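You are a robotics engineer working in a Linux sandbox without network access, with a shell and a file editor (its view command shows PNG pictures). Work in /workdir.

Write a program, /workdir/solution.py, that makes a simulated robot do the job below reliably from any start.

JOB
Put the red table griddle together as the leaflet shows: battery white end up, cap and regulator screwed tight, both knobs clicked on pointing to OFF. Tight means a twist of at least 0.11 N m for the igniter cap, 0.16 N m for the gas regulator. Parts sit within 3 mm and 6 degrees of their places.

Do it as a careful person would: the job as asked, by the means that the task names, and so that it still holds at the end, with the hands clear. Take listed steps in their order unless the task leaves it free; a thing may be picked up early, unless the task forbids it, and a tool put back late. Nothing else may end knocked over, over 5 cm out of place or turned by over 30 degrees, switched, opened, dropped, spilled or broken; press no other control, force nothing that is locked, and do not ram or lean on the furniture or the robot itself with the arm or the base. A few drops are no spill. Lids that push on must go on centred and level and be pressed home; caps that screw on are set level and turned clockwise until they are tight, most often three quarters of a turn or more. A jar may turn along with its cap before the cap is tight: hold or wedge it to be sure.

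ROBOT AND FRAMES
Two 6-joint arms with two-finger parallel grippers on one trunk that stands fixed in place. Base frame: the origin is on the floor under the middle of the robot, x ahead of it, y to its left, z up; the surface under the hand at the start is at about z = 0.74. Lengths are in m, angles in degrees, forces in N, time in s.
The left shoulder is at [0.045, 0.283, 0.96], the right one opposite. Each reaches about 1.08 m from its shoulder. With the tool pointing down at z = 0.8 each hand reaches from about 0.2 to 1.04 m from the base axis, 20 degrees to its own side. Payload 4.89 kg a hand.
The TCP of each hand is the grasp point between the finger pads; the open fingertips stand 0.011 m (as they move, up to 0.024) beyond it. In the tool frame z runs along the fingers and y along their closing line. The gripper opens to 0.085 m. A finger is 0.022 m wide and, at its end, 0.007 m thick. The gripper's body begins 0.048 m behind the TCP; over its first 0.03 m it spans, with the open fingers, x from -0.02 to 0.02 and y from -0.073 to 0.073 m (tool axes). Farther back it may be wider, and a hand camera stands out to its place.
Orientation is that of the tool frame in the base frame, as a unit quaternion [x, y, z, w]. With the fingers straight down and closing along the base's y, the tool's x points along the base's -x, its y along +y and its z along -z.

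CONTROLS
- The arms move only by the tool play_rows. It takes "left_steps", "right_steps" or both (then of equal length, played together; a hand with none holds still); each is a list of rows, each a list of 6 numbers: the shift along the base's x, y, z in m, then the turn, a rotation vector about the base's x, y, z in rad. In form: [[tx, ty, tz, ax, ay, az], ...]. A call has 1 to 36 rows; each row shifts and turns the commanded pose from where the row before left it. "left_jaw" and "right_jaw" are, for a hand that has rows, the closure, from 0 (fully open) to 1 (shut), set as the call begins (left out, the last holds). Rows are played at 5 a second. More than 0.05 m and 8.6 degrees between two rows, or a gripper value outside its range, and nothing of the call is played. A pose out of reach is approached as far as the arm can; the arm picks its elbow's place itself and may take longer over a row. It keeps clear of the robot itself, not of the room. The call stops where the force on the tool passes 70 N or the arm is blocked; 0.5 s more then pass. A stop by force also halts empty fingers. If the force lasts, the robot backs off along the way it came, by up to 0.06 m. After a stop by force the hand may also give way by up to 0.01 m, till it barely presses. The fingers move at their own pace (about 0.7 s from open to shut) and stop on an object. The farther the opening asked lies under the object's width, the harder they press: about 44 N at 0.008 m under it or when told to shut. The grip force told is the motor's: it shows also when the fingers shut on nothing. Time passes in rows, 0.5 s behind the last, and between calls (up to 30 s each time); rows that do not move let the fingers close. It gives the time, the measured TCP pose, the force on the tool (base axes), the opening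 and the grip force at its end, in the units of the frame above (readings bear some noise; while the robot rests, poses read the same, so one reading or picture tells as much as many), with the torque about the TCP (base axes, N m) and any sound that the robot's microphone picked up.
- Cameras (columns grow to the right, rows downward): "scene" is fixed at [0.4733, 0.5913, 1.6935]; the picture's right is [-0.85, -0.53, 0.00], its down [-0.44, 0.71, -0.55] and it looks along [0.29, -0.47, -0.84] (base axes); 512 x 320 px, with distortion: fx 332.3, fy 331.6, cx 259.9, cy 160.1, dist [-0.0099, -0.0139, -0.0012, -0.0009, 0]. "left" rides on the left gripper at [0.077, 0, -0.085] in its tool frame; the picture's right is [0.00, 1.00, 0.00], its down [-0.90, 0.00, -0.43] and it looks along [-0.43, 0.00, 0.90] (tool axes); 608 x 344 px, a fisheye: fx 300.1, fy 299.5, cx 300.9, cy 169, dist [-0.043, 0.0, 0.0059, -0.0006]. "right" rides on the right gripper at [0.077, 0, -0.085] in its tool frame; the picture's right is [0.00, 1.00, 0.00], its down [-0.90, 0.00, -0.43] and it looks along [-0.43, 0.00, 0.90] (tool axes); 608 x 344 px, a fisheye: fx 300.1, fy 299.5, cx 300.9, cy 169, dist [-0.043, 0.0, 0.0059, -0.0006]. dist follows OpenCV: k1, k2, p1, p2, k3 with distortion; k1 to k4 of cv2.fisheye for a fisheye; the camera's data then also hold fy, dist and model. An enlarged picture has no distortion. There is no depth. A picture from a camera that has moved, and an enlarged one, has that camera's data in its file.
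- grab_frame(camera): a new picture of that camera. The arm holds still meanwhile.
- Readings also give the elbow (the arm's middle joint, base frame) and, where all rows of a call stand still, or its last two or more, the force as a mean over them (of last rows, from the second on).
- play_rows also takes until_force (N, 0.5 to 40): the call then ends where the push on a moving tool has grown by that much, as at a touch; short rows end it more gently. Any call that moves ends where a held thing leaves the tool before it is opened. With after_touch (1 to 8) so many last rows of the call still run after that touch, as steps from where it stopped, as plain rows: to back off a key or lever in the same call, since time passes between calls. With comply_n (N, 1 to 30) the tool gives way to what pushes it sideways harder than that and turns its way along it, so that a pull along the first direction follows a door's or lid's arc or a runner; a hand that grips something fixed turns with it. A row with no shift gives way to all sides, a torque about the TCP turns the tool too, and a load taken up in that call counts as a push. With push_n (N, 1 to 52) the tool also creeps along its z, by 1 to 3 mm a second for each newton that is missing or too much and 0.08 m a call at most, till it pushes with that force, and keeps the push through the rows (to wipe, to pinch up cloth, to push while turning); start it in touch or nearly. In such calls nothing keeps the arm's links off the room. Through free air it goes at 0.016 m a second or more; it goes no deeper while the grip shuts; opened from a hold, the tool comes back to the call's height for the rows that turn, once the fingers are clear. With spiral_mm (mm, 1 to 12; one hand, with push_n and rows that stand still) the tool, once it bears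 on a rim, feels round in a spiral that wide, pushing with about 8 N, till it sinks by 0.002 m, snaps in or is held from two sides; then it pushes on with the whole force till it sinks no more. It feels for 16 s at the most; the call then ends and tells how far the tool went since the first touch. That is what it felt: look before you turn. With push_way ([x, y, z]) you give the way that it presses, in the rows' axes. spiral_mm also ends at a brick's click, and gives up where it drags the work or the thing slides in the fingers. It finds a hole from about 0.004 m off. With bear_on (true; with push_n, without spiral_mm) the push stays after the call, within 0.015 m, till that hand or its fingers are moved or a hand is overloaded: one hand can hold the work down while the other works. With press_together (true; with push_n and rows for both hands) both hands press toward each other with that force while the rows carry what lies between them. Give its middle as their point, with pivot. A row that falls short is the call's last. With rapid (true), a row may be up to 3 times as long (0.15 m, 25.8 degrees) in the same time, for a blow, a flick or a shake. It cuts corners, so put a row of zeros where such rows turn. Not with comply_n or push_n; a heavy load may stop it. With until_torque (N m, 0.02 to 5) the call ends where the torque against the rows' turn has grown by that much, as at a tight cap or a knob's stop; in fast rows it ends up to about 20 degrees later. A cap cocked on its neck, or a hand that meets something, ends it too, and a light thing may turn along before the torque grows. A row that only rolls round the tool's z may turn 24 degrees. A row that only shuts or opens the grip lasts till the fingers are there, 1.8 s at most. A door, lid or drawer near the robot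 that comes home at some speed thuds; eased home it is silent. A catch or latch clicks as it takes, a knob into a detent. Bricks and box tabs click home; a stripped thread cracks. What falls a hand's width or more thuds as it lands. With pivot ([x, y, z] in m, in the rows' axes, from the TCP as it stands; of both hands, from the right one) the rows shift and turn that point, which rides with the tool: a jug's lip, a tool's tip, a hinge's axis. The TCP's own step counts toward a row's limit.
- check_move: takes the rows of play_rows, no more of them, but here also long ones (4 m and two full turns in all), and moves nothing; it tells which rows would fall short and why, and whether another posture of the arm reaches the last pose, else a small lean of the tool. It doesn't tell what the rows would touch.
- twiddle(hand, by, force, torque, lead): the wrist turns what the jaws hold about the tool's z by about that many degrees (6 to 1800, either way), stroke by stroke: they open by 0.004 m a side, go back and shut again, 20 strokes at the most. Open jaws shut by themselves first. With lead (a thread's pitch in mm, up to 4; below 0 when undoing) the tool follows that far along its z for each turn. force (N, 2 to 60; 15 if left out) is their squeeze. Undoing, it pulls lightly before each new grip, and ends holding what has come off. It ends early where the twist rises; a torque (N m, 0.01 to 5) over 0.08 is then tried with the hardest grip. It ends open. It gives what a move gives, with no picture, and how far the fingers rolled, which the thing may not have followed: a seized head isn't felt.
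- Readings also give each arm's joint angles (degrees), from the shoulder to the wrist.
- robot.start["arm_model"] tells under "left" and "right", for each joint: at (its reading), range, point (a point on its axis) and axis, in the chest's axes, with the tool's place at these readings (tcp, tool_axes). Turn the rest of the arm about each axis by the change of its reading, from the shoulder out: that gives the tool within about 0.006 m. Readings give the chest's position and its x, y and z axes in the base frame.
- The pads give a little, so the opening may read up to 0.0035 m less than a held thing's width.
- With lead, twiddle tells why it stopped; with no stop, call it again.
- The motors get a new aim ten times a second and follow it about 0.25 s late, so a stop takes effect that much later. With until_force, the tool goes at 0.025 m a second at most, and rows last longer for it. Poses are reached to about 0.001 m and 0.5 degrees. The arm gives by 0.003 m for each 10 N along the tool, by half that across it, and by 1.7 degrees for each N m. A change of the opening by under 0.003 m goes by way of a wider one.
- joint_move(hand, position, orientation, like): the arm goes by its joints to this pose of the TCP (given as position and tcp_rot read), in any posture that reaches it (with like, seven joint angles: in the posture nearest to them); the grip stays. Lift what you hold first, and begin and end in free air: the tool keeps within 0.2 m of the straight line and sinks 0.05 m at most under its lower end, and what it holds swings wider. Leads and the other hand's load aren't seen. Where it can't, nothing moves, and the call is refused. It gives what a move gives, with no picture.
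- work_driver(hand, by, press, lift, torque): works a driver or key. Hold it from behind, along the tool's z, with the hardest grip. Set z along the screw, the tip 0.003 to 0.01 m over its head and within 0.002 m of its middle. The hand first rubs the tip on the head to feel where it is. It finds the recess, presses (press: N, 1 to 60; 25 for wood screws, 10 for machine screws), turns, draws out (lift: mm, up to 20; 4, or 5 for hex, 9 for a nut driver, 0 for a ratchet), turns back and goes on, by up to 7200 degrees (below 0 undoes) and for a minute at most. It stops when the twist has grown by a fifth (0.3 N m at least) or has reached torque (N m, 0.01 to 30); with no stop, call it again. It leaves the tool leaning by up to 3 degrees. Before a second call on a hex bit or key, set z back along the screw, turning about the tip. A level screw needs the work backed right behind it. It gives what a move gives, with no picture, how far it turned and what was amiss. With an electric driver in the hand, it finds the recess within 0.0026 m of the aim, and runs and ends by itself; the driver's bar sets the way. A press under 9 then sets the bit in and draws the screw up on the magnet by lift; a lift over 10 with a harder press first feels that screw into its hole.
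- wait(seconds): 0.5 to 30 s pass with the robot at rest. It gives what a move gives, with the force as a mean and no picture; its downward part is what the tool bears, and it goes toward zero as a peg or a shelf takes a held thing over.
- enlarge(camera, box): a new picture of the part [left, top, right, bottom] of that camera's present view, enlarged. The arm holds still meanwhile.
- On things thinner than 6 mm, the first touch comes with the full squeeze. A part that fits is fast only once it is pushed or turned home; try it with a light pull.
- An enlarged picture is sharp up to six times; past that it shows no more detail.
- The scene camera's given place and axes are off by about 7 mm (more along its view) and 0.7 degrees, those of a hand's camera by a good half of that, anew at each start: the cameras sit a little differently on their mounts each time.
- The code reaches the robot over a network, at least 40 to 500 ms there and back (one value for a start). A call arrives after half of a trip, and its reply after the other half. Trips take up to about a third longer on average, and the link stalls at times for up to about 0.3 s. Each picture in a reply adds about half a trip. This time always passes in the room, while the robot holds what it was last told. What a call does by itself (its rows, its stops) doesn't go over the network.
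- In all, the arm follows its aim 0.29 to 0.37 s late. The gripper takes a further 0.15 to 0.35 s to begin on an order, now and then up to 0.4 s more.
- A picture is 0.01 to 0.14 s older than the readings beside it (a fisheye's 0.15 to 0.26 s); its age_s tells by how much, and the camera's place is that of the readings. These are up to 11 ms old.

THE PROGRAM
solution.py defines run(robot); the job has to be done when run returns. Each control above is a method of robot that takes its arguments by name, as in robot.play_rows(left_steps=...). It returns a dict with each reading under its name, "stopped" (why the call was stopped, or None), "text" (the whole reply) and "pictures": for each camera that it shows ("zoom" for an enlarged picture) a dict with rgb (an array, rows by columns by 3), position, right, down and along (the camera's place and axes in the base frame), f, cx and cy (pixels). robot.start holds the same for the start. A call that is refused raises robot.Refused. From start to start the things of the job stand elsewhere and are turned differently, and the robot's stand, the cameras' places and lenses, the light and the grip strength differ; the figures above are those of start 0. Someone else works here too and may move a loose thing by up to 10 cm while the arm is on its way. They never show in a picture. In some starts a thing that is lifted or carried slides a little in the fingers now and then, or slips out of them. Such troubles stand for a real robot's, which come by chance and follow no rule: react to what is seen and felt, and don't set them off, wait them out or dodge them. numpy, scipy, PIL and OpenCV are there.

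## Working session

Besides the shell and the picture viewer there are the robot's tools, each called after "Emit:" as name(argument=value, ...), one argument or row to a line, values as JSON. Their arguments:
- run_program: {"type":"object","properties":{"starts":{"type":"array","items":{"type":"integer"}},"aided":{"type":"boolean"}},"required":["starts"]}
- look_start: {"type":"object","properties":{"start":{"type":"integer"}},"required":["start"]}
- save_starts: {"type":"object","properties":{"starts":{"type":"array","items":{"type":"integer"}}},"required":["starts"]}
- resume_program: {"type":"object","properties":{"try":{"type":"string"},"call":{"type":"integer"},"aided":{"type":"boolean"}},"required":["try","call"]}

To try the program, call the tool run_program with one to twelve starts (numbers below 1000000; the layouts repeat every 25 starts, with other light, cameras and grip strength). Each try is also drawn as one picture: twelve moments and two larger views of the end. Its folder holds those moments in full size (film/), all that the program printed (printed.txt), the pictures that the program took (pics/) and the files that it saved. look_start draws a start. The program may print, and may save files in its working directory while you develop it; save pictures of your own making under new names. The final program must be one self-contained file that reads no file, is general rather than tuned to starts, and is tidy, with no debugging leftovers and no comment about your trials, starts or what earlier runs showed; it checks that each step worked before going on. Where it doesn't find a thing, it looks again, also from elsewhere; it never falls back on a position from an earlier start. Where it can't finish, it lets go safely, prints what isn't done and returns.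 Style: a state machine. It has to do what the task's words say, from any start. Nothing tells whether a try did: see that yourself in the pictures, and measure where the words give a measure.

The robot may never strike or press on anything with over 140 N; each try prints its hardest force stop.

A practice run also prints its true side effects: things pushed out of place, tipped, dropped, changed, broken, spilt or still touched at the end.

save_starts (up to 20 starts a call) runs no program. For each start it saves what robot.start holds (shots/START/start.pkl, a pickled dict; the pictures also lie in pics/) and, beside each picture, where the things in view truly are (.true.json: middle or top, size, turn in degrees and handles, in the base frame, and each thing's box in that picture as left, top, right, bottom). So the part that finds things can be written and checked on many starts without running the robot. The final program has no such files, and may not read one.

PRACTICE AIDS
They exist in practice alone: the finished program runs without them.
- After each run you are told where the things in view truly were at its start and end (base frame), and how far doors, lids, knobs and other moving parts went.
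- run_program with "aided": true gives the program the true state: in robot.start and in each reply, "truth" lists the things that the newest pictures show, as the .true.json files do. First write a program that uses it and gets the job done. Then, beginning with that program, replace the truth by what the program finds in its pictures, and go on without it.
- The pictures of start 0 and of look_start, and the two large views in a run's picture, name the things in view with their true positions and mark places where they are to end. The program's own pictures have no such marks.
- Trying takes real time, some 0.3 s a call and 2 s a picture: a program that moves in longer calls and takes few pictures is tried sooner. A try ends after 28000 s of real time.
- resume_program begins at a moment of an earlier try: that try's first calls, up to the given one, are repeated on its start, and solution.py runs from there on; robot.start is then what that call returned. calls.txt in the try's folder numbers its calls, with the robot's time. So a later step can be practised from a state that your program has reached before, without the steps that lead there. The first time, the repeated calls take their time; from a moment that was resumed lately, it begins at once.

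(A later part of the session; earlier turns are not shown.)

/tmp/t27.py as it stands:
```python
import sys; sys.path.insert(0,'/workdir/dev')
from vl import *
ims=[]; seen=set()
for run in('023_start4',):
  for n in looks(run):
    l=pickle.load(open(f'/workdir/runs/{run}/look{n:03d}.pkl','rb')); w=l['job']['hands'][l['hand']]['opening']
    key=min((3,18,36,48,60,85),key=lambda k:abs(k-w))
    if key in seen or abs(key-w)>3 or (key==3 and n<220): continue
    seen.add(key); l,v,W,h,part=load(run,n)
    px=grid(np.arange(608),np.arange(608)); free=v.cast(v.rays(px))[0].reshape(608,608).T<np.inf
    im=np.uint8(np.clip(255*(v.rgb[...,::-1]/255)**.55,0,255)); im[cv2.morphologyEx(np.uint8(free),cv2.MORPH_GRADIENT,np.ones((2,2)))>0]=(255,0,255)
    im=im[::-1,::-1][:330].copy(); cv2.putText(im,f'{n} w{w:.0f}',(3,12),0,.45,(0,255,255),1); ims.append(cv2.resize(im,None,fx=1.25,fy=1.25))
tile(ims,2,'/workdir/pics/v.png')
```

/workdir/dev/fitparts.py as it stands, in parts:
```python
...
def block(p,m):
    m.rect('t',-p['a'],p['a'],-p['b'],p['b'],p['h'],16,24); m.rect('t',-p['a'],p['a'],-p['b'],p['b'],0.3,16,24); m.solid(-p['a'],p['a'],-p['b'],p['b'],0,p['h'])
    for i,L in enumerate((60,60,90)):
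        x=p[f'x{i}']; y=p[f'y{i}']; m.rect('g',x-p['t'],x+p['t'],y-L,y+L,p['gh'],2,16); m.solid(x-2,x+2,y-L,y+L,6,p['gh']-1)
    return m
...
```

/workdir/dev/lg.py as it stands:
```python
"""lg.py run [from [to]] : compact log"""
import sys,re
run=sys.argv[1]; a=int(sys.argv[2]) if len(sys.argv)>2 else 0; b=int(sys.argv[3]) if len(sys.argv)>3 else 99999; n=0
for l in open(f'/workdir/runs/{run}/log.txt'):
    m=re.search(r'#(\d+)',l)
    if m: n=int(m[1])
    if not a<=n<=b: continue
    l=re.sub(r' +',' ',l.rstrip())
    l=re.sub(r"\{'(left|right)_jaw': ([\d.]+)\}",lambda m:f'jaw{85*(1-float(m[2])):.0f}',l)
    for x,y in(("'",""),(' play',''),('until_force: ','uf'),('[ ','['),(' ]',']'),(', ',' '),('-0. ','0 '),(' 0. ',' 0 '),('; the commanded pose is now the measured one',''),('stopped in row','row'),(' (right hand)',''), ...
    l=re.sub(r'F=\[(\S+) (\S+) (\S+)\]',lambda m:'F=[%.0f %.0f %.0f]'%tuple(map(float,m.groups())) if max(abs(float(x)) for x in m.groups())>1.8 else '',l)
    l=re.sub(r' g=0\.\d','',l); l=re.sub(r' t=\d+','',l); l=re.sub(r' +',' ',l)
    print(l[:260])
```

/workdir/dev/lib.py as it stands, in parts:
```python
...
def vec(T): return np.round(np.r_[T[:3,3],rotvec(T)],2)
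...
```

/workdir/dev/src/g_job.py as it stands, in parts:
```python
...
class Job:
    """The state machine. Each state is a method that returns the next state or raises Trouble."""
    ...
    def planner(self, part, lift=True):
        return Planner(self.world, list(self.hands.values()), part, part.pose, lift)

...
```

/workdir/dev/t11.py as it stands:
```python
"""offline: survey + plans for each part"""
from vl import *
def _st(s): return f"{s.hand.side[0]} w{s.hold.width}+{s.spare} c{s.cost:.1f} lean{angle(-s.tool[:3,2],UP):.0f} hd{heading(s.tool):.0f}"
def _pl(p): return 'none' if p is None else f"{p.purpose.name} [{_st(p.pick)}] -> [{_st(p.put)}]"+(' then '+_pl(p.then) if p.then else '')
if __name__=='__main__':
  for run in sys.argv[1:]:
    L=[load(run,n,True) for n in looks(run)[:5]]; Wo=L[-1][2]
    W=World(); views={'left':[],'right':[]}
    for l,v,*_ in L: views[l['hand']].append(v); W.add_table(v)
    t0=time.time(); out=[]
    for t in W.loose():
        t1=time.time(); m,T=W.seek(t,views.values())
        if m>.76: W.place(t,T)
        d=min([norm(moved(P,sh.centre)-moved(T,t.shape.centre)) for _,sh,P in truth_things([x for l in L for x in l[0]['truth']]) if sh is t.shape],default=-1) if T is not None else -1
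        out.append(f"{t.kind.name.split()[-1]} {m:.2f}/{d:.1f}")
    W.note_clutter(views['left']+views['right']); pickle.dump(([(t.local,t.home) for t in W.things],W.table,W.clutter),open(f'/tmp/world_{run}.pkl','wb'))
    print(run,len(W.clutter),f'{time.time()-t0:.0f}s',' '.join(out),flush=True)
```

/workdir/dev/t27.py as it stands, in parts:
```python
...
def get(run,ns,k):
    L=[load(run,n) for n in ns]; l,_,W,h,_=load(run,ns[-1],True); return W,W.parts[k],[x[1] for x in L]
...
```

```bash
cd /workdir/dev; cat /tmp/t23a.txt /tmp/t23b.txt | cut -c1-110; cat /tmp/t8a.txt /tmp/t8b.txt | awk '{print}' | sed 's/ up .*//; s/0.00 //; s/ \+/ /g' | paste - - - | cut -c1-170; python lg.py 030_start82 138 301 | grep -v "^ #.* look\|hunt\b" | grep -v "^ #[0-9]* [lr] n=[0-9]* \(jaw[0-9]* \)\?p=\[[^]]*\] w=[0-9.]* *$" | cut -c1-210 | head -150
```

```text
0 3 slots 0.14/0.3 0.24/1.1 0.56/1.1 | hunt 0.78 e3 [-0.87  0.48  0.08] 9s
2 10 slots 0.81/0.4 0.37/2.6 | hunt 0.91 e2 [-0.88 -0.   -0.48] 8s
4 16 slots 0.57/0.7 0.48/1.8 | hunt 0.91 e1 [ 0.9   0.   -0.44] 7s
6 18 slots 0.00/0.0 0.58/0.4 0.39/2.3 0.45/2.5 | hunt 0.87 e2 [ 0.88 -0.06  0.47] 8s
8 28 slots 0.00/0.0 0.41/0.5 0.93*/2.9 | hunt 0.44 e157 [-1.  0.  0.] 7s
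10 37 slots 0.65/0.2 0.60/2.5 | hunt 0.78 e1 [-0.53 -0.01  0.85] 7s
12 46 slots 0.00/0.0 0.67/2.2 0.48/1.2 | hunt 1.00 e1 [-1. -0. -0.] 7s
14 52 slots 0.71/0.1 0.44/2.7 | hunt 0.48 e12 [-1. -0.  0.] 6s
16 62 slots 0.66/1.3 0.52/1.9 | hunt 0.87 e2 [-0.91 -0.01 -0.42] 6s
18 64 slots 0.00/0.0 0.37/0.3 0.34/2.7 0.27/2.9 | hunt 0.71 e2 [-1.  0.  0.] 7s
20 027_start61 slots 0.00/0.0 0.55/0.2 0.88*/2.8 | hunt 0.43 e31 [ 0.34  0.03 -0.94] 8s
1 4 slots 0.00/0.0 0.62/1.2 0.36/2.3 0.45/2.5 | hunt 0.95 e1 [ 0.95 -0.21 -0.22] 9s
3 11 slots 0.00/0.0 0.68/1.5 0.40/2.3 | hunt 0.49 e173 [-0.96  0.11  0.26] 8s
5 17 slots 0.00/0.0 0.00/0.0 0.36/0.9 | hunt 1.00 e1 [-1.  0.  0.] 7s
7 27 slots 0.70/0.5 0.86*/2.6 | hunt 0.31 e167 [-1. -0.  0.] 8s
9 29 slots 0.00/0.0 0.61/2.4 0.67/0.9 0.45/1.1 | hunt 1.01 e1 [-1. -0. -0.] 7s
11 45 slots 0.62/0.1 0.46/2.7 | hunt 0.75 e1 [-0.84 -0.02  0.54] 7s
13 47 slots 0.00/0.0 0.53/1.1 0.37/2.1 0.54/2.3 | hunt 0.95 e2 [-1. -0.  0.] 7s
15 53 slots 0.00/0.0 0.45/0.4 0.49/2.7 | hunt 0.00 e6 [-0.92  0.21  0.33] 6s
17 63 slots 0.00/0.0 0.52/0.7 0.31/2.4 | hunt 0.82 e1 [-1. -0.  0.] 7s
19 027_start54 slots 0.88*/2.7 0.00/0.0 0.00/0.0 | hunt 0.00 e74 [-0.99  0.05 -0.12] 7s
25 864 [1072. -25. 740.]	0 battery 0.53 [124. -27. -18.]	1 igniter cap 0.83 [-1. 1. -4.]
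2 knob 0.62 [-1. 3. -3.]	3 short guard 0.78 [ 1. -3. -3.]	4 short guard 0.95 [ 1. -1. 1.]
5 drip cup 0.87 [-0. 1. -4.]	6 cooking plate 0.69 [ 0. 0. -0.]	27 1198 [1074. -127. 740.]
7 burner tube 0.82 [ 0. -1. -4.]	8 battery 0.73 [2. 1. 1.]	9 igniter cap 0.81 [2. 1. 1.]
10 long guard 0.91 [0. 0. 2.]	11 short guard 0.50 [-131. 277. -14.]	12 drip cup 0.90 [ 1. 1. -1.]
29 1581 [ 990. -210. 740.]	13 burner tube 0.74 [ 1. -2. 0.]	14 battery 0.99 [ 1. -1. 0.]
15 knob 1.00 [ 1. -1. 0.]	16 long guard 0.91 [-1. 0. -1.]	17 short guard 1.00 [-1. 1. 0.]
18 short guard 0.86 [-1. -0. 1.]	19 drip cup 0.88 [ 1. -3. -1.]	20 cooking plate 0.83 [-1. 1. 0.]
31 1689 [1076. -118. 740.]	21 burner tube 0.92 [1. 1. 0.]	22 burner tube 0.93 [-1. 0. 0.]
23 battery 0.92 [-1. 0. 0.]	24 igniter cap 0.85 [-1. 0. 0.]	25 knob 1.01 [-1. -0. 1.]
26 knob 0.94 [-2. -0. 1.]	27 long guard 0.86 [1. 1. 1.]	28 short guard 0.93 [1. 0. 0.]
29 short guard 1.01 [ 1. -0. 1.]	30 drip cup 0.92 [-1. 1. -1.]	31 cooking plate 0.90 [ 1. 1. -0.]
33 930 [ 580. -154. 740.]	32 burner tube 0.79 [ 1. -1. -0.]	33 burner tube 0.44 [379. 7. 7.]
33 930 [ 580. -154. 740.]	34 battery 0.98 [ 1. -1. 0.]	35 gas regulator 0.89 [-0. -0. 1.]
36 knob 0.84 [ 1. -1. -1.]	37 long guard 0.78 [-1. -0. 1.]	38 drip cup 0.83 [ 1. -1. 1.]
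39 cooking plate 0.70 [ 1. -1. -3.]	34 1141 [ 579. -254. 740.]	40 burner tube 0.88 [1. 1. 0.]
41 battery 0.85 [ 1. 1. -1.]	42 igniter cap 0.95 [1. 0. 0.]	43 knob 0.82 [ 2. -1. 0.]
44 knob 0.85 [ -5. -102. 6.]	45 long guard 0.74 [-1. -1. 1.]	46 short guard 1.00 [-1. -0. 0.]
47 short guard 0.92 [-1. -1. -0.]	48 drip cup 0.69 [-1. -2. 4.]	35 1155 [1072. -111. 740.]
49 burner tube 0.92 [ 1. -0. 0.]	50 battery 0.84 [ 2. -1. 0.]	51 gas regulator 0.94 [ 2. -1. 0.]
52 long guard 0.74 [-0. 2. -0.]	53 short guard none	54 drip cup 0.94 [ 2. -0. -1.]
55 cooking plate 0.80 [ 1. 0. -0.]	36 889 [1027. -207. 740.]	56 burner tube 0.72 [-1. 1. -0.]
57 battery 0.98 [-1. 0. 2.]	58 igniter cap 0.92 [-1. 1. 4.]	59 gas regulator 0.43 [ 0. -1. 31.]
60 knob 0.88 [-1. 0. 0.]	61 knob 0.81 [-0. 2. 1.]	62 long guard 0.88 [ 3. 0. -5.]
63 short guard 0.84 [ 0. -1. -1.]	64 short guard 0.69 [0. 1. 1.]	65 drip cup 0.92 [-1. 1. 1.]
66 cooking plate 0.86 [ 1. -1. -0.]		
 #138 l n=2 jaw0 p=[851.8 375.5 897.5] w=0.0 g=29.4
DROPPED short guard [866. 423. 899.]
!!! TROUBLE the short guard is not in the fingers as it should be
RECOVER #138 short guard
LOOK_AROUND #140 short guard
 confirm body m=0.83 d=[-0.3 -0.1 0 0 0 0.1] at [806. 93. 740.] 0.8s
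 confirm cooking plate m=0.78 d=[-0.1 -0.7 0 0. 0 -0.2] at [716. 442. 741.] 0.6s
 confirm guard block m=0.93 d=[1.3 0.3 -0.2 0 0 0.1] at [913. 440. 740.] 0.3s
 huntT short guard m=0.87 at [835. 395. 753.] up [-0.94 -0.05 -0.33] 8.2s
CHOOSE #146 short guard
APPROACH #146 short guard
 confirm short guard m=0.96 d=[-0.1 -0.3 0.1 -0.1 0 -0.] at [811. 394. 761.] 0.1s
 plan DRAG [l w0+20.0 c1.5 lean0 hd-90 at[835. 395. 783.]] -> [l w0+20.0 c7.5 lean19 hd-90 at[834. 274. 770.]] 4.8s
APPROACH #148 short guard
 plan DRAG [l w0+20.0 c1.5 lean0 hd-90 at[835. 395. 783.]] -> [l w0+20.0 c7.4 lean19 hd-90 at[834. 273. 770.]] 3.8s
DRAG #148 short guard
 #149 l n=1 jaw0 p=[835.1 394.3 845.3] w=0.0 g=29.1
 #150 l n=11 {uf4} p=[835.1 394.3 789.3] w=0.0 g=28.9
 #151 l n=11 {uf3} p=[835.4 394.7 780.1] w=0.0 g=29.3 ["row 8: the force on the tool changed by as much as was asked; the commanded pose now lies on the rows line as far along as th"]
 #152 l n=30 {push_n: 5 } p=[844.6 275.3 778.] F=[0 2 4] w=0.0 g=28.8 [M=[0.09 -0.01 0.02]]
LOOK_AROUND #154 short guard
 confirm body m=0.86 d=[0.1 -0.2 0.3 0 0. -0.1] at [806. 93. 741.] 0.3s
 confirm cooking plate m=0.72 d=[0.2 -0.2 0.2 0 0 -0.] at [716. 442. 741.] 0.5s
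 confirm guard block m=0.93 d=[1.2 0.2 -0.2 0 0 0.8] at [914. 440. 740.] 0.3s
 huntT short guard m=0.94 at [843. 294. 753.] up [0.9 -0.02 -0.43] 3.0s
CHOOSE #160 short guard
APPROACH #160 short guard
 confirm short guard m=0.92 d=[-0.1 0.2 -0.4 0 0 0.] at [819. 293. 765.] 0.1s
 plan DRAG [l w0+20.0 c0.0 lean0 hd0 at[843. 294. 783.]] -> [l w0+20.0 c3.9 lean155 hd3 at[842. 280. 715.]] 2.4s
APPROACH #162 short guard
 plan DRAG [l w0+20.0 c0.0 lean0 hd-0 at[842. 294. 783.]] -> [l w0+20.0 c3.9 lean155 hd3 at[841. 280. 715.]] 2.1s
DRAG #162 short guard
 #163 l n=1 jaw0 p=[843. 292.9 846.3] w=0.0 g=29.1
 #164 l n=12 {uf4} p=[841.1 292.5 790.4] w=0.0 g=29.5
 #165 l n=11 {uf3} p=[842.2 293.3 781.6] w=0.0 g=29.9 ["row 8: the force on the tool changed by as much as was asked; the commanded pose now lies on the rows line as far along as th"]
 #166 l n=5 {push_n: 5 } p=[828.4 278.9 777.1] F=[2 0 3] w=0.0 g=29.8 [M=[0.04 -0.02 -0.01]]
 #167 l n=1 jaw10 p=[828.6 277.7 777.7] F=[-0 -1 4] w=9.9
LOOK_AROUND #168 short guard
 confirm body m=0.87 d=[0. 0.2 0 0. 0 0.] at [806. 93. 741.] 0.3s
 confirm cooking plate m=0.69 d=[-0.3 -0.1 0 -0.1 0 0.1] at [716. 441. 741.] 0.4s
 confirm guard block m=0.95 d=[1.3 0.3 -0.2 0 0 1.] at [916. 441. 740.] 0.2s
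 huntT short guard m=0.95 at [833. 289. 752.] up [0.98 0.19 -0.04] 2.2s
CHOOSE #174 short guard
APPROACH #174 short guard
 confirm short guard m=0.88 d=[0.2 -0.5 0 -0.1 0 0.] at [859. 288. 754.] 0.1s
 plan PASS [l w52+20 c5.0 lean12 hd-91 at[832. 268. 767.]] -> [l w52+20.0 c0.0 lean41 hd27 at[726. 20. 915.]] then SEAT [r w3+20.0 c0.0 lean41 hd-27 at[674. -20. 965.]] -> [r w3+9 c2.3 lean23 hd-1 at[755. 239. 
APPROACH #176 short guard
 plan PASS [l w52+20 c5.0 lean12 hd-91 at[832. 268. 767.]] -> [l w52+20.0 c0.0 lean41 hd27 at[726. 20. 915.]] then SEAT [r w3+20.0 c0.0 lean41 hd-27 at[674. -20. 965.]] -> [r w3+9 c2.3 lean23 hd-1 at[755. 239. 
GRASP #176 short guard
 #178 l n=16 {uf6} p=[830.9 266.8 767.1] w=72.3
 confirm short guard m=0.79 d=[-0.1 0 0.5 0 0. 0.] at [859. 288. 753.] 0.1s
 #181 l n=1 jaw0 p=[832.1 266.6 767.3] w=52.2 g=36.7
CARRY #181 short guard
 #182 l n=23 p=[820.4 236. 892.4] w=0.0 g=23.3 [row 10: the held thing left the tool]
!!! TROUBLE the left hand fell short: row 10: the held thing left the tool
RECOVER #182 short guard
LOOK_AROUND #184 short guard
 confirm body m=0.88 d=[-0.1 0 -0.2 0 0. -0.1] at [806. 93. 741.] 0.3s
 confirm cooking plate m=0.64 d=[0.4 0.2 -0.1 0 0 -0.2] at [716. 442. 741.] 0.5s
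 confirm guard block m=0.93 d=[0.5 0.1 -0.1 0 0 0.2] at [916. 441. 740.] 0.2s
 huntT short guard m=0.90 at [843. 312. 752.] up [0.9 -0.01 0.44] 6.0s
CHOOSE #190 short guard
LOOK_AROUND #190 short guard
 confirm body m=0.83 d=[0. -0.1 0.1 0 0. 0.] at [806. 93. 741.] 0.7s
 confirm cooking plate m=0.70 d=[-0.4 -0.2 0.2 0 0 0.1] at [716. 441. 741.] 0.4s
 confirm guard block m=0.96 d=[-0.1 -0.3 0 0. 0 -0.] at [916. 440. 740.] 0.2s
 huntT short guard m=0.92 at [842. 312. 751.] up [-0.92 0 0.4] 2.0s
CHOOSE #196 short guard
APPROACH #196 short guard
 confirm short guard m=0.78 d=[-0.2 -0.4 -0.2 0.1 0 -0.] at [866. 312. 741.] 0.1s
 plan DRAG [l w0+20.0 c0.0 lean0 hd0 at[842. 312. 781.]] -> [l w0+20.0 c4.2 lean23 hd0 at[820. 274. 769.]] 1.9s
APPROACH #198 short guard
 plan DRAG [l w0+20.0 c0.0 lean0 hd0 at[843. 313. 781.]] -> [l w0+20.0 c4.2 lean23 hd0 at[820. 274. 769.]] 1.7s
DRAG #198 short guard
 #199 l n=1 jaw0 p=[842.6 311.6 844.6] w=0.0 g=29.8
 #200 l n=12 {uf4} p=[842.8 311.4 790.1] w=0.0 g=30.0
 #201 l n=12 {uf3} p=[842.6 310.8 781.8] w=0.0 g=26.7 ["row 7: the force on the tool changed by as much as was asked; the commanded pose now lies on the rows line as far along as th"]
 #202 l n=10 {push_n: 5 } p=[831.7 272.8 776.6] F=[1 1 3] w=0.0 g=30.1 [M=[0.07 -0.01 0.02]]
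 #203 l n=1 jaw10 p=[832.1 273.4 777.8] F=[0 4 6] w=9.6
LOOK_AROUND #204 short guard
 confirm body m=0.88 d=[0.4 -0.3 -0.5 0 0 0.] at [806. 92. 740.] 0.3s
 confirm cooking plate m=0.66 d=[0.2 -0.2 -0.3 0 0 0.] at [716. 441. 741.] 0.4s
 confirm guard block m=0.94 d=[0.6 0.2 0 0. 0 0.5] at [917. 441. 740.] 0.2s
 huntT short guard m=0.95 at [834. 281. 753.] up [-0.99 0.16 -0.] 3.0s
CHOOSE #210 short guard
APPROACH #210 short guard
 confirm short guard m=0.96 d=[0 -0.9 0 0 0 0.] at [808. 281. 753.] 0.1s
 plan PASS [l w52+20 c3.4 lean1 hd-93 at[834. 281. 770.]] -> [l w52+20.0 c0.0 lean43 hd30 at[717. 24. 924.]] then SEAT [r w3+20.0 c0.0 lean43 hd-10 at[683. -24. 956.]] -> [r w3+9 c2.3 lean23 hd-1 at[755. 239. 8
APPROACH #212 short guard
 plan PASS [l w52+20 c3.4 lean1 hd-93 at[834. 280. 770.]] -> [l w52+20.0 c0.0 lean43 hd30 at[717. 24. 924.]] then SEAT [r w3+20.0 c0.0 lean43 hd-10 at[683. -24. 956.]] -> [r w3+9 c2.3 lean23 hd-1 at[755. 239. 8
GRASP #212 short guard
 #214 l n=16 {uf6} p=[832.8 279.1 771.3] w=72.5
 confirm short guard m=0.84 d=[0.2 0 0.2 -0.2 0 -0.] at [808. 281. 753.] 0.2s
 #216 l n=1 jaw0 p=[832.8 279.1 771.4] F=[0 -0 2] w=51.7 g=36.9
CARRY #216 short guard
 #217 l n=24 p=[717.1 23.1 924.2] w=51.7 g=36.9
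AIM #217 short guard
 confirm short guard m=0.57 d=[-2.9 8.7 0 0.3 -0.5 30.1] at [734. -7. 922.] 0.1s
HAND_OVER #218 short guard
 #220 r n=16 {uf5} p=[705.8 -16.5 984.1] w=22.8 ["row 14: the force on the tool changed by as much as was asked; the commanded pose now lies on the rows line as far along as "]
 #223 l n=1 jaw0 p=[716.9 23.6 923.4] w=51.7 g=37.2
!!! TROUBLE the right hand did not get hold of the short guard
RECOVER #223 short guard
 #224 l n=14 p=[721.9 -312.2 913.7] w=51.7 g=37.0
 #225 l n=35 {uf7} p=[722. -311.9 816.1] w=51.7 g=37.1 ["row 35: the force on the tool changed by as much as was asked; the commanded pose now lies on the rows line as far along as t"]
LOOK_AROUND #227 short guard
 confirm burner tube m=0.89 d=[-2.1 -1.1 0 0 0 -0.] at [736. -124. 740.] 0.2s
 confirm burner tube m=0.87 d=[-2. -0.4 -0.1 0 0 -0.5] at [746. -170. 740.] 0.2s
 confirm knob m=0.87 d=[0.8 0.2 0 0. 0 -0.5] at [656. -266. 740.] 0.2s
 confirm knob m=0.86 d=[0.2 -0.4 0 0. 0 -0.5] at [776. -252. 740.] 0.2s
 confirm gas regulator m=0.85 d=[-0.2 0.4 0 0. 0 0.2] at [901. -352. 740.] 0.2s
 huntT short guard m=1.03 at [693. -333. 741.] up [-1. 0 -0.] 2.3s
CHOOSE #234 short guard
APPROACH #234 short guard
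 confirm short guard m=1.00 d=[0.2 0.1 0.1 0 0 -0.] at [700. -308. 741.] 0.1s
 plan PASS [r w52+10 c5.4 lean0 hd-14 at[717. -339. 762.]] -> [r w52+20.0 c0.0 lean45 hd-0 at[725. -20. 934.]] then SEAT [l w3+20.0 c0.0 lean45 hd0 at[675. 20. 946.]] -> [l w3+9 c0.9 lean0 hd-1 at[784. 238. 838
APPROACH #236 short guard
 plan PASS [r w52+10 c5.4 lean0 hd-14 at[717. -339. 762.]] -> [r w52+20.0 c0.0 lean45 hd-0 at[725. -20. 934.]] then SEAT [l w3+20.0 c0.0 lean45 hd0 at[675. 20. 946.]] -> [l w3+9 c0.9 lean0 hd-1 at[784. 238. 838
GRASP #236 short guard
 #238 r n=16 {uf6} p=[719.3 -338.2 765.2] w=62.4
 confirm short guard m=1.00 d=[0.2 0.1 0 0 0 0.] at [700. -308. 741.] 0.1s
 #240 r n=7 {uf3} p=[718.5 -337.2 758.3] w=62.4 ["row 6: the force on the tool changed by as much as was asked; the commanded pose now lies on the rows line as far along as t"]
 #241 r n=1 jaw0 p=[718.2 -337.6 761.] F=[0 -1 4] w=52.0 g=36.5
CARRY #241 short guard
 #242 r n=19 p=[719.2 -336.7 871.4] w=4.6 g=1.6 [row 8: the held thing left the tool]
!!! TROUBLE the right hand fell short: row 8: the held thing left the tool
RECOVER #242 short guard
LOOK_AROUND #244 short guard
 confirm burner tube m=0.85 d=[-0.1 -0.2 0 0 0 -0.2] at [736. -124. 740.] 0.3s
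 confirm burner tube m=0.88 d=[-0.2 -0.3 0 0 0 -0.1] at [746. -170. 740.] 0.2s
 confirm knob m=0.88 d=[-1.7 2.9 0 0 0 -0.] at [657. -263. 740.] 0.2s
 confirm knob m=0.86 d=[-0.2 0.1 0 0. 0 -0.2] at [776. -252. 740.] 0.2s
 huntT short guard m=1.02 at [687. -315. 742.] up [-1. 0 -0.] 5.2s
CHOOSE #250 short guard
APPROACH #250 short guard
 confirm short guard m=1.00 d=[0.2 0.2 -0.2 0 0 -0.] at [681. -289. 741.] 0.1s
 plan PASS [r w52+10 c4.9 lean0 hd15 at[711. -308. 762.]] -> [r w52+20.0 c0.0 lean45 hd-0 at[725. -20. 934.]] then SEAT [l w3+20.0 c0.0 lean45 hd0 at[675. 20. 946.]] -> [l w3+9 c0.9 lean0 hd-1 at[784. 238. 838.
APPROACH #252 short guard
 plan PASS [r w52+10 c4.9 lean0 hd15 at[712. -308. 762.]] -> [r w52+20.0 c0.0 lean45 hd-0 at[725. -20. 934.]] then SEAT [l w3+20.0 c0.0 lean45 hd0 at[675. 20. 946.]] -> [l w3+9 c0.9 lean0 hd-1 at[784. 238. 838.
GRASP #252 short guard
 #254 r n=17 {uf6} p=[713.5 -307.5 765.4] w=62.2
 confirm short guard m=1.00 d=[0.4 0.3 0.1 0 0 -0.] at [681. -289. 741.] 0.1s
 #256 r n=6 {uf3} p=[713.4 -307.7 758.5] w=62.2 ["row 6: the force on the tool changed by as much as was asked; the commanded pose now lies on the rows line as far along as t"]
 #257 r n=1 jaw0 p=[713.4 -307.1 760.7] F=[-1 -0 4] w=52.1 g=36.4
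CARRY #257 short guard
 #258 r n=18 p=[714.5 -301.3 874.] F=[0 -2 -2] w=0.1 g=24.7 [row 8: the held thing left the tool]
!!! TROUBLE the right hand fell short: row 8: the held thing left the tool
RECOVER #258 short guard
LOOK_AROUND #260 short guard
 confirm burner tube m=0.88 d=[-0.2 0.3 0 0 0 0.3] at [736. -124. 740.] 0.2s
```

```bash
cd /workdir/dev; for r in 76 79 82 85; do echo "=== $r"; python lg.py 030_start$r | awk '/plan /{p=$0} /^GRASP/{ if (p ~ /w52/) {print substr(p,1,250); on=1} else on=0} /^(LOOK_AROUND|RELEASE|RECOVER)/{ if(on) print; on=0} on{print}' | grep -v "^ #.* look\|^[A-Z_]* #" | cut -c1-150; done | awk 'NR<=400' | sed 's/\["row \([0-9]*\): the force.*/touch\1/' | awk '/=== 82/{s=1} /=== 85/{s=0} {if(s){ if($0~/#26[0-9]|#27[0-9]/) t=1; if(t||$0~/===/) print} else print}'
```

```text
=== 76
 plan PASS [l w52+10 c7.2 lean0 hd-84 at[958. 324. 782.]] -> [l w52+20.0 c0.0 lean45 hd55 at[702. 28. 927.]] then SEAT [r w3+20.0 c0.0 lean45 hd-0 at[
 confirm long guard m=0.99 d=[0.2 0.9 -0.3 0 0 -0.] at [982. 351. 762.] 0.1s
 confirm long guard m=0.90 d=[-0.9 0.6 0.1 -0.2 0 -0.7] at [704. -14. 934.] 0.1s
 confirm body m=0.71 d=[3.4 -2. -0.1 0 0 -0.1] at [803. 88. 740.] 0.4s
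 confirm long guard m=0.86 d=[0. 0.7 -0.1 0 -0.1 0.] at [896. 124. 855.] 0.1s
=== 79
 plan PASS [l w52+10 c6.2 lean0 hd44 at[943. 261. 762.]] -> [l w52+20.0 c0.0 lean45 hd-125 at[709. 33. 922.]] then SEAT [r w3+20.0 c0.0 lean45 hd0 at[
 confirm long guard m=0.97 d=[0.2 0.3 -0.4 0 0 -0.] at [994. 273. 741.] 0.1s
!!! TROUBLE the left hand fell short: row 33: the held thing left the tool
 plan PASS [r w52+20 c4.7 lean5 hd75 at[668. -123. 792.]] -> [r w52+20.0 c0.0 lean45 hd-0 at[724. -24. 938.]] then SEAT [l w3+20.0 c0.0 lean45 hd-21 a
 confirm long guard m=0.89 d=[0 1.9 0.1 0.1 0 -0.] at [634. -141. 769.] 0.1s
 confirm long guard m=0.83 d=[-0.8 -0.5 -0.1 -0.2 -0.2 0.1] at [700. -23. 902.] 0.1s
 confirm body m=0.77 d=[-0.3 1.3 -0.1 0 0 0.] at [791. 80. 741.] 0.3s
 confirm long guard m=0.85 d=[-0.1 -1.6 0.2 -0.4 0.2 -0.1] at [886. 121. 849.] 0.1s
 leverage [-44. 24. 0.] F [-0.3 -0.3 0.7]
=== 82
=== 85
```

```bash
cd /workdir/dev; cat > lw.py <<'E'
import subprocess,sys,re
for run in sys.argv[1:]:
    print('==',run); plan='';on=0
    for l in subprocess.run(['python','lg.py',run],capture_output=True,text=True).stdout.split('\n'):
        if l.startswith(' plan'): plan=l
        if l.startswith('GRASP') and 'w52' in plan[:30]: on=1; print(re.sub(r' c[\d.]+','',plan)[:120])
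        if l.startswith(('RECOVER','SEAT')): on=0
        if on and not re.match(r'[A-Z_]+ #',l) and ' look ' not in l and ('jaw0' in l or 'uf' in l or 'left the' in l and '#' in l or 'confirm' in l and 'guard' in l): print(re.sub(r'\["row (\d+): the force.*',r'touch\1',l)[:120])
E
python lw.py 030_start76 030_start79 030_start85; python lw.py 030_start82 | tail -14
```

```text
== 030_start76
 plan PASS [l w52+10 lean0 hd-84 at[958. 324. 782.]] -> [l w52+20.0 lean45 hd55 at[702. 28. 927.]] then SEAT [r w3+20.0 
 #75 l n=13 {uf6} p=[957.8 324.4 784.7] w=62.4
 confirm long guard m=0.99 d=[0.2 0.9 -0.3 0 0 -0.] at [982. 351. 762.] 0.1s
 #78 l n=7 {uf3} p=[959.1 324.7 778.4] w=62.4 touch7
 #79 l n=1 jaw0 p=[959.2 324.7 780.8] F=[0 -1 4] w=52.1 g=31.7
 confirm long guard m=0.90 d=[-0.9 0.6 0.1 -0.2 0 -0.7] at [704. -14. 934.] 0.1s
 #83 r n=17 {uf5} p=[698.8 -26.5 947.7] w=23.2
 #85 r n=1 jaw0 p=[698.4 -27.9 949.7] w=2.6 g=26.7
 confirm long guard m=0.86 d=[0. 0.7 -0.1 0 -0.1 0.] at [896. 124. 855.] 0.1s
== 030_start79
 plan PASS [l w52+10 lean0 hd44 at[943. 261. 762.]] -> [l w52+20.0 lean45 hd-125 at[709. 33. 922.]] then SEAT [r w3+20.0
 #63 l n=17 {uf6} p=[942.9 261.8 765.4] w=62.2
 confirm long guard m=0.97 d=[0.2 0.3 -0.4 0 0 -0.] at [994. 273. 741.] 0.1s
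 #66 l n=6 {uf3} p=[943.7 259.9 758.4] w=62.2 touch6
 #67 l n=1 jaw0 p=[943.2 260. 760.7] F=[-0 0 4] w=52.1 g=33.1
 #68 l n=33 p=[711.8 32.4 920.] w=0.2 g=11.5 [heard: thud row 33: the held thing left the tool]
 plan PASS [r w52+20 lean5 hd75 at[668. -123. 792.]] -> [r w52+20.0 lean45 hd-0 at[724. -24. 938.]] then SEAT [l w3+20.0
 #87 r n=13 {uf6} p=[668. -123.3 791.1] w=72.3
 confirm long guard m=0.89 d=[0 1.9 0.1 0.1 0 -0.] at [634. -141. 769.] 0.1s
 #89 r n=1 jaw0 p=[668. -123.3 790.8] w=52.2 g=33.5
 confirm long guard m=0.83 d=[-0.8 -0.5 -0.1 -0.2 -0.2 0.1] at [700. -23. 902.] 0.1s
 #93 l n=16 {uf5} p=[677. 25.1 944.6] w=23.0
 #95 l n=1 jaw0 p=[676.2 25.5 942.2] w=3.2 g=29.6
 confirm long guard m=0.85 d=[-0.1 -1.6 0.2 -0.4 0.2 -0.1] at [886. 121. 849.] 0.1s
== 030_start85
 #254 r n=17 {uf6} p=[713.5 -307.5 765.4] w=62.2
 confirm short guard m=1.00 d=[0.4 0.3 0.1 0 0 -0.] at [681. -289. 741.] 0.1s
 #256 r n=6 {uf3} p=[713.4 -307.7 758.5] w=62.2 touch6
 #257 r n=1 jaw0 p=[713.4 -307.1 760.7] F=[-1 -0 4] w=52.1 g=36.4
 #258 r n=18 p=[714.5 -301.3 874.] F=[0 -2 -2] w=0.1 g=24.7 [row 8: the held thing left the tool]
 plan PASS [r w52+10 lean0 hd20 at[716. -298. 762.]] -> [r w52+20.0 lean45 hd-0 at[725. -20. 934.]] then SEAT [l w3+20.0
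 #270 r n=17 {uf6} p=[719.2 -296.4 764.1] w=62.4
 confirm short guard m=0.99 d=[0.2 0.1 0.1 0 0 0.] at [684. -282. 741.] 0.1s
 #273 r n=6 {uf3} p=[716.8 -297. 758.4] w=62.4 touch6
 #274 r n=1 jaw0 p=[716.9 -296.8 760.8] F=[-1 -1 7] w=52.2 g=36.4
 confirm short guard m=0.81 d=[-0.4 0.4 -0.1 0.3 -0.1 0.1] at [700. -24. 899.] 0.1s
 #278 l n=16 {uf5} p=[676.9 19.7 944.4] w=22.4
 #280 l n=1 jaw0 p=[674.2 20.6 944.] w=2.9 g=32.1
 confirm short guard m=0.92 d=[0.1 0.7 0.4 -0.1 -0.1 0.] at [810. 237. 839.] 0.1s
```

```bash
cd /workdir/dev; python lg.py 030_start85 61 215 | grep "plan\|TROUBLE\|huntT\|^DRAG\|^SLIDE\|push_n\|confirm .* guard " | grep -v "block" | sed 's/ c[0-9.]* / /g' | cut -c1-170 | uniq | head -60; echo; python lg.py 030_start76 112 160 | grep "plan\|TROUBLE\|hunt\|^DRAG\|^SURVEY\|^LOOK" | cut -c1-150; ls ../runs/030_start76/look1[1-5]* | tr '\n' ' ' | sed 's/..\/runs\/030_start76\/look//g'; python vl.py 030_start76 116 118 120 030_start82 215 218 -raw -s 0.5
```

```text
!!! TROUBLE the long guard is not in the fingers as it should be
 huntT long guard m=0.33 at [839. 663. 750.] up [-1. -0.06 0.01] 6.6s
 huntT long guard m=0.27 at [860. 658. 755.] up [-0.91 0.06 -0.41] 5.9s
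 confirm long guard m=0.79 d=[0.2 0.3 0 0 0 0.1] at [959. 399. 746.] 0.1s
 plan DRAG [l w0+20.0 lean0 hd-0 at[960. 398. 802.]] -> [l w0+20.0 lean85 hd-6 at[997. 414. 763.]] 1.6s
 plan DRAG [l w0+20.0 lean0 hd0 at[961. 399. 802.]] -> [l w0+20.0 lean85 hd-6 at[997. 414. 763.]] 1.4s
DRAG #71 long guard
 #74 l n=6 {push_n: 5 } p=[967.3 416.8 821.5] F=[-1 -2 4] w=0.0 g=22.8 [M=[-0.03 0.04 0.04]]
 huntT long guard m=0.31 at [1004. 389. 755.] up [0.99 0.05 0.14] 3.0s
 huntT long guard m=0.29 at [813. 713. 766.] up [-0.98 -0.2 0.01] 5.2s
!!! TROUBLE no way to take the long guard
 plan none 2.0s
 huntT long guard m=0.40 at [1041. 223. 780.] up [-0.65 0.25 0.72] 5.5s
 confirm long guard m=0.81 d=[0.1 0.3 0 0. 0 -0.] at [960. 400. 746.] 0.1s
 plan DRAG [l w0+20.0 lean0 hd0 at[962. 399. 802.]] -> [l w0+20.0 lean84 hd-6 at[969. 197. 745.]] 2.6s
 plan DRAG [l w0+20.0 lean0 hd-0 at[963. 400. 802.]] -> [l w0+20.0 lean84 hd-6 at[969. 198. 745.]] 2.0s
DRAG #92 long guard
 #95 l n=25 {push_n: 5 } p=[950.2 300.6 820.5] F=[0 1 3] w=0.0 g=26.9 [M=[0.06 -0.02 0.0]]
 #96 l n=25 {push_n: 5 } p=[937.2 200.5 771.4] w=0.0 g=26.4 [M=[0.0 -0.01 0.0]]
 huntT long guard m=0.37 at [1051. 180. 768.] up [-0.68 0.1 0.72] 3.1s
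 huntT long guard m=0.36 at [784. 136. 759.] up [-1. 0 0.] 7.7s
 huntT long guard m=0.30 at [1049. 152. 768.] up [0.65 -0.12 -0.75] 7.0s
 huntT long guard m=0.26 at [808. 137. 790.] up [-1. 0 -0.] 7.5s
 huntT long guard m=0.86 at [973. 395. 770.] up [-0.29 0 -0.96] 6.6s
 huntT long guard m=0.61 at [775. -8. 801.] up [-0.8 -0.55 -0.26] 4.2s
 huntT long guard m=0.23 at [963. 396. 771.] up [-0.06 0 1.] 2.4s
 huntT long guard m=0.26 at [803. 85. 760.] up [-0.99 -0.01 -0.15] 5.0s
!!! TROUBLE no way to take the long guard
 plan none 2.6s
 huntT long guard m=0.26 at [846. 644. 794.] up [-0.66 0.38 0.65] 4.6s
 confirm long guard m=0.79 d=[0.3 0.5 0 0 0 0.] at [958. 398. 746.] 0.1s
 plan DRAG [l w0+20.0 lean0 hd-0 at[961. 397. 802.]] -> [l w0+20.0 lean83 hd-6 at[998. 412. 765.]] 1.9s
 plan DRAG [l w0+20.0 lean0 hd0 at[962. 397. 802.]] -> [l w0+20.0 lean83 hd-6 at[998. 413. 765.]] 1.6s
DRAG #132 long guard
 #135 l n=6 {push_n: 5 } p=[967.6 414.5 821.6] F=[-1 -2 5] w=0.0 g=23.8 [M=[-0.09 -0.02 0.04]]
 huntT long guard m=0.76 at [967. 401. 772.] up [-0.06 0 -1.] 2.6s
 confirm long guard m=0.91 d=[0 0 0. 0 0 -0.] at [965. 401. 798.] 0.1s
 plan SEAT [l w3+20 lean4 hd-96 at[964. 401. 810.]] -> [l w3+9 lean0 hd-97 at[895. 114. 837.]] 0.3s
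 plan SEAT [l w3+20 lean4 hd-96 at[964. 401. 810.]] -> [l w3+9 lean0 hd-97 at[895. 114. 837.]] 0.0s
 confirm long guard m=0.85 d=[-0.3 0 0. 0 0. 0.1] at [965. 401. 798.] 0.1s
 confirm long guard m=0.88 d=[0.1 5.2 0 -0.2 -0.2 -0.] at [895. 110. 834.] 0.1s
 confirm long guard m=0.96 d=[0 -0.3 -0.1 0 -3. 0.1] at [895. 113. 774.] 0.1s
 confirm short guard m=0.93 d=[-0.2 -0.2 0.1 0 7.3 -0.] at [927. 402. 746.] 0.1s
 plan SEAT [l w3+20 lean0 hd-96 at[919. 403. 809.]] -> [l w3+9 lean0 hd-7 at[777. -54. 837.]] 0.5s
 plan SEAT [l w3+20 lean0 hd-97 at[927. 402. 809.]] -> [l w3+9 lean0 hd-7 at[777. -54. 837.]] 0.0s
 confirm short guard m=0.64 d=[-0.2 0 0 0 4.1 0.1] at [927. 402. 746.] 0.1s
 confirm short guard m=0.90 d=[0. 0.9 0 0.1 0 -0.] at [778. -53. 837.] 0.1s
 confirm short guard m=0.76 d=[-0.2 0.6 0 0 0 -0.2] at [776. -54. 774.] 0.1s
 confirm short guard m=0.99 d=[-0.4 -0.2 0.1 0 7.6 -0.] at [887. 407. 746.] 0.1s
 plan SEAT [l w3+20 lean0 hd-97 at[887. 407. 809.]] -> [l w3+9 lean0 hd-8 at[815. 235. 837.]] 0.5s
 plan SEAT [l w3+20 lean0 hd-97 at[887. 407. 809.]] -> [l w3+9 lean0 hd-8 at[815. 235. 837.]] 0.0s
 confirm short guard m=0.93 d=[-0.7 -0.2 0.1 0 7.8 -0.1] at [886. 407. 746.] 0.1s
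!!! TROUBLE the left hand fell short: row 8: the held thing left the tool
 confirm short guard m=0.98 d=[-0.1 -0.4 0 0 0. -0.2] at [887. 406. 746.] 0.1s
 plan SEAT [l w3+20 lean2 hd-96 at[890. 406. 809.]] -> [l w3+9 lean0 hd-8 at[815. 235. 837.]] 0.3s
 plan SEAT [l w3+20 lean2 hd-97 at[889. 406. 809.]] -> [l w3+9 lean0 hd-8 at[815. 235. 837.]] 0.0s
 confirm short guard m=0.91 d=[0.3 0 0 0. 0 -0.2] at [888. 406. 746.] 0.1s
 confirm short guard m=0.88 d=[0. -0.3 0.4 -0.2 0 -0.] at [815. 236. 835.] 0.1s
 confirm short guard m=0.93 d=[0.3 0.5 0 0 -3.2 0.1] at [814. 235. 774.] 0.1s

!!! TROUBLE the short guard is not in the fingers as it should be
LOOK_AROUND #114 short guard
 huntT short guard m=0.70 at [857. 308. 760.] up [-0.65 0.04 -0.76] 7.2s
 huntT short guard m=0.67 at [856. 294. 769.] up [-0.56 0.13 -0.82] 6.8s
 huntT short guard m=0.55 at [852. 305. 778.] up [-0.29 0.17 0.94] 6.6s
SURVEY #120 short guard
 huntT short guard m=0.54 at [805. -11. 758.] up [-1. 0 -0.] 7.3s
 huntT short guard m=0.37 at [1059. -151. 763.] up [-0.89 -0.08 0.46] 5.0s
 huntT short guard m=0.54 at [805. -11. 758.] up [-1. 0 -0.] 7.3s
 huntT short guard m=0.39 at [788. -15. 809.] up [-0.09 0.75 -0.66] 4.7s
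 huntT short guard m=0.55 at [805. -11. 758.] up [-1. 0 -0.] 7.8s
 huntT short guard m=0.38 at [787. -24. 819.] up [-0.22 0.76 -0.61] 4.6s
 huntT short guard m=0.50 at [769. 24. 756.] up [-1. 0 0.] 13.0s
 huntT short guard m=0.54 at [806. -12. 756.] up [-1. 0 0.] 10.4s
 huntT short guard m=0.50 at [806. -11. 758.] up [-1. 0 -0.] 10.9s
 huntT short guard m=0.54 at [806. -12. 757.] up [-1. 0 0.] 10.0s
 huntT short guard m=0.49 at [769. 24. 756.] up [-1. 0 0.] 10.3s
 huntT short guard m=0.54 at [806. -12. 757.] up [-1. 0 0.] 10.4s
 huntT short guard m=0.59 at [581. 479. 762.] up [0.24 0 0.97] 19.5s
 huntT short guard m=0.61 at [581. -177. 762.] up [-0.34 0 0.94] 17.0s
 huntT short guard m=0.58 at [582. 465. 763.] up [0.21 0 0.98] 20.4s
 huntT short guard m=0.60 at [582. -182. 763.] up [-0.3 0 0.95] 17.3s
 huntT short guard m=0.58 at [581. 471. 762.] up [0.24 0 0.97] 19.3s
 huntT short guard m=0.61 at [581. -181. 763.] up [0.33 0.01 -0.95] 16.2s
116.pkl 118.pkl 120.pkl 123.pkl 125.pkl 128.pkl 130.pkl 132.pkl 134.pkl 136.pkl 138.pkl 141.pkl 143.pkl 145.pkl 147.pkl 149.pkl 152.pkl 154.pkl 156.pkl 
```

View /workdir/pics/v.png

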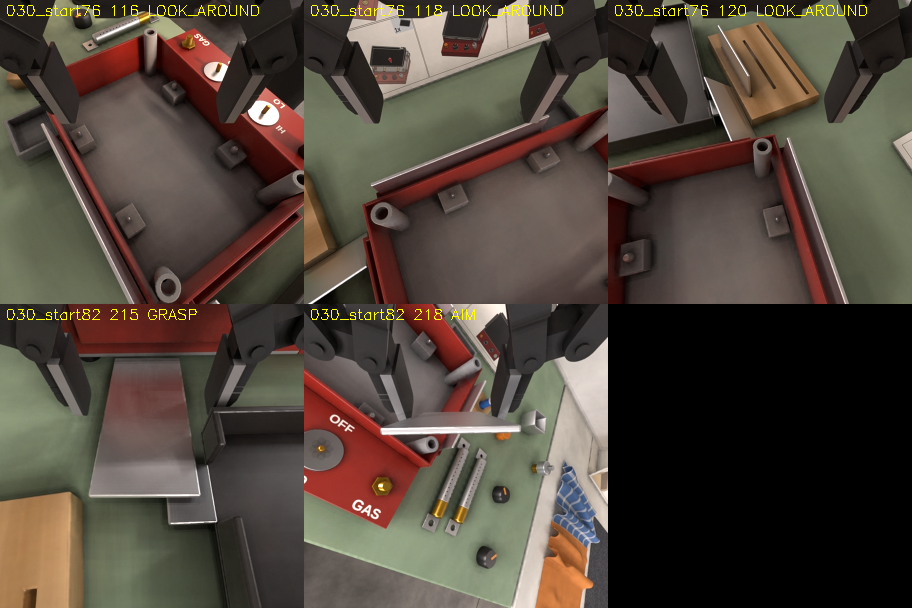

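```bash
cd /workdir/dev; export OMP_NUM_THREADS=1; python lg.py 030_start85 20 58 | grep "plan\|SLIDE\|confirm long\|confirm guard" | cut -c1-170; cat > t30.py <<'E'
from t27 import *
from vl import _R
from t11 import _pl,_st
W,p,views=get('030_start85',[71],7); job=Job(_R); job.world=W; job.part=p
print(p.base,vec(p.pose),vec(W.block.pose),[vec(t.pose) for t in W.parts[8:10]])
P=job.planner(p); print(len(P.picks))
for i in range(len(P.picks)):
    k=P.pick(i)
    if k: print(_st(k),k.hold.point,k.hold.flat)
E
python t30.py | head -20
```

```text
 confirm guard block m=0.81 d=[-1.5 -0.8 -0.2 0 0 0.2] at [919. 403. 740.] 1.1s
 confirm guard block m=0.86 d=[0.7 -0.1 -0.1 0 0 -0.3] at [919. 403. 740.] 0.8s
 plan SLIDE [l w3+20 c1.4 lean0 hd-97 at[793. 94. 817.]] -> [l w3+9 c1.4 lean0 hd-97 at[704. 105. 817.]] 0.3s
 plan SLIDE [l w3+20 c1.4 lean0 hd-97 at[792. 91. 818.]] -> [l w3+9 c1.4 lean0 hd-97 at[704. 102. 818.]] 0.0s
SLIDE #46 body slide body
 confirm guard block m=0.84 d=[0 1. -0.3 0 0 0.] at [919. 404. 739.] 0.2s
 confirm long guard m=0.96 d=[0 0 0 0 -0.2 0.1] at [959. 399. 745.] 0.1s
 plan SEAT [l w3+20 c2.6 lean0 hd83 at[954. 354. 809.]] -> [l w3+9 c2.0 lean0 hd-97 at[901. 158. 837.]] 0.6s
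 plan SEAT [l w3+20 c2.6 lean0 hd83 at[954. 355. 809.]] -> [l w3+9 c2.0 lean0 hd-97 at[901. 158. 837.]] 0.1s
 confirm long guard m=0.87 d=[-0.1 -0.1 0 0 -0.1 -0.] at [959. 399. 745.] 0.1s
None [958.5  398.89 745.87   0.21   4.53  -6.4 ] [918.88 404.09 739.34  -0.02   0.02  -6.64] [array([918.88, 404.09, 745.34,  -0.02,   0.02,  -6.64]), array([879.15, 408.72, 745.36,  -0.02,   0.02,  -6.64])]
0
```

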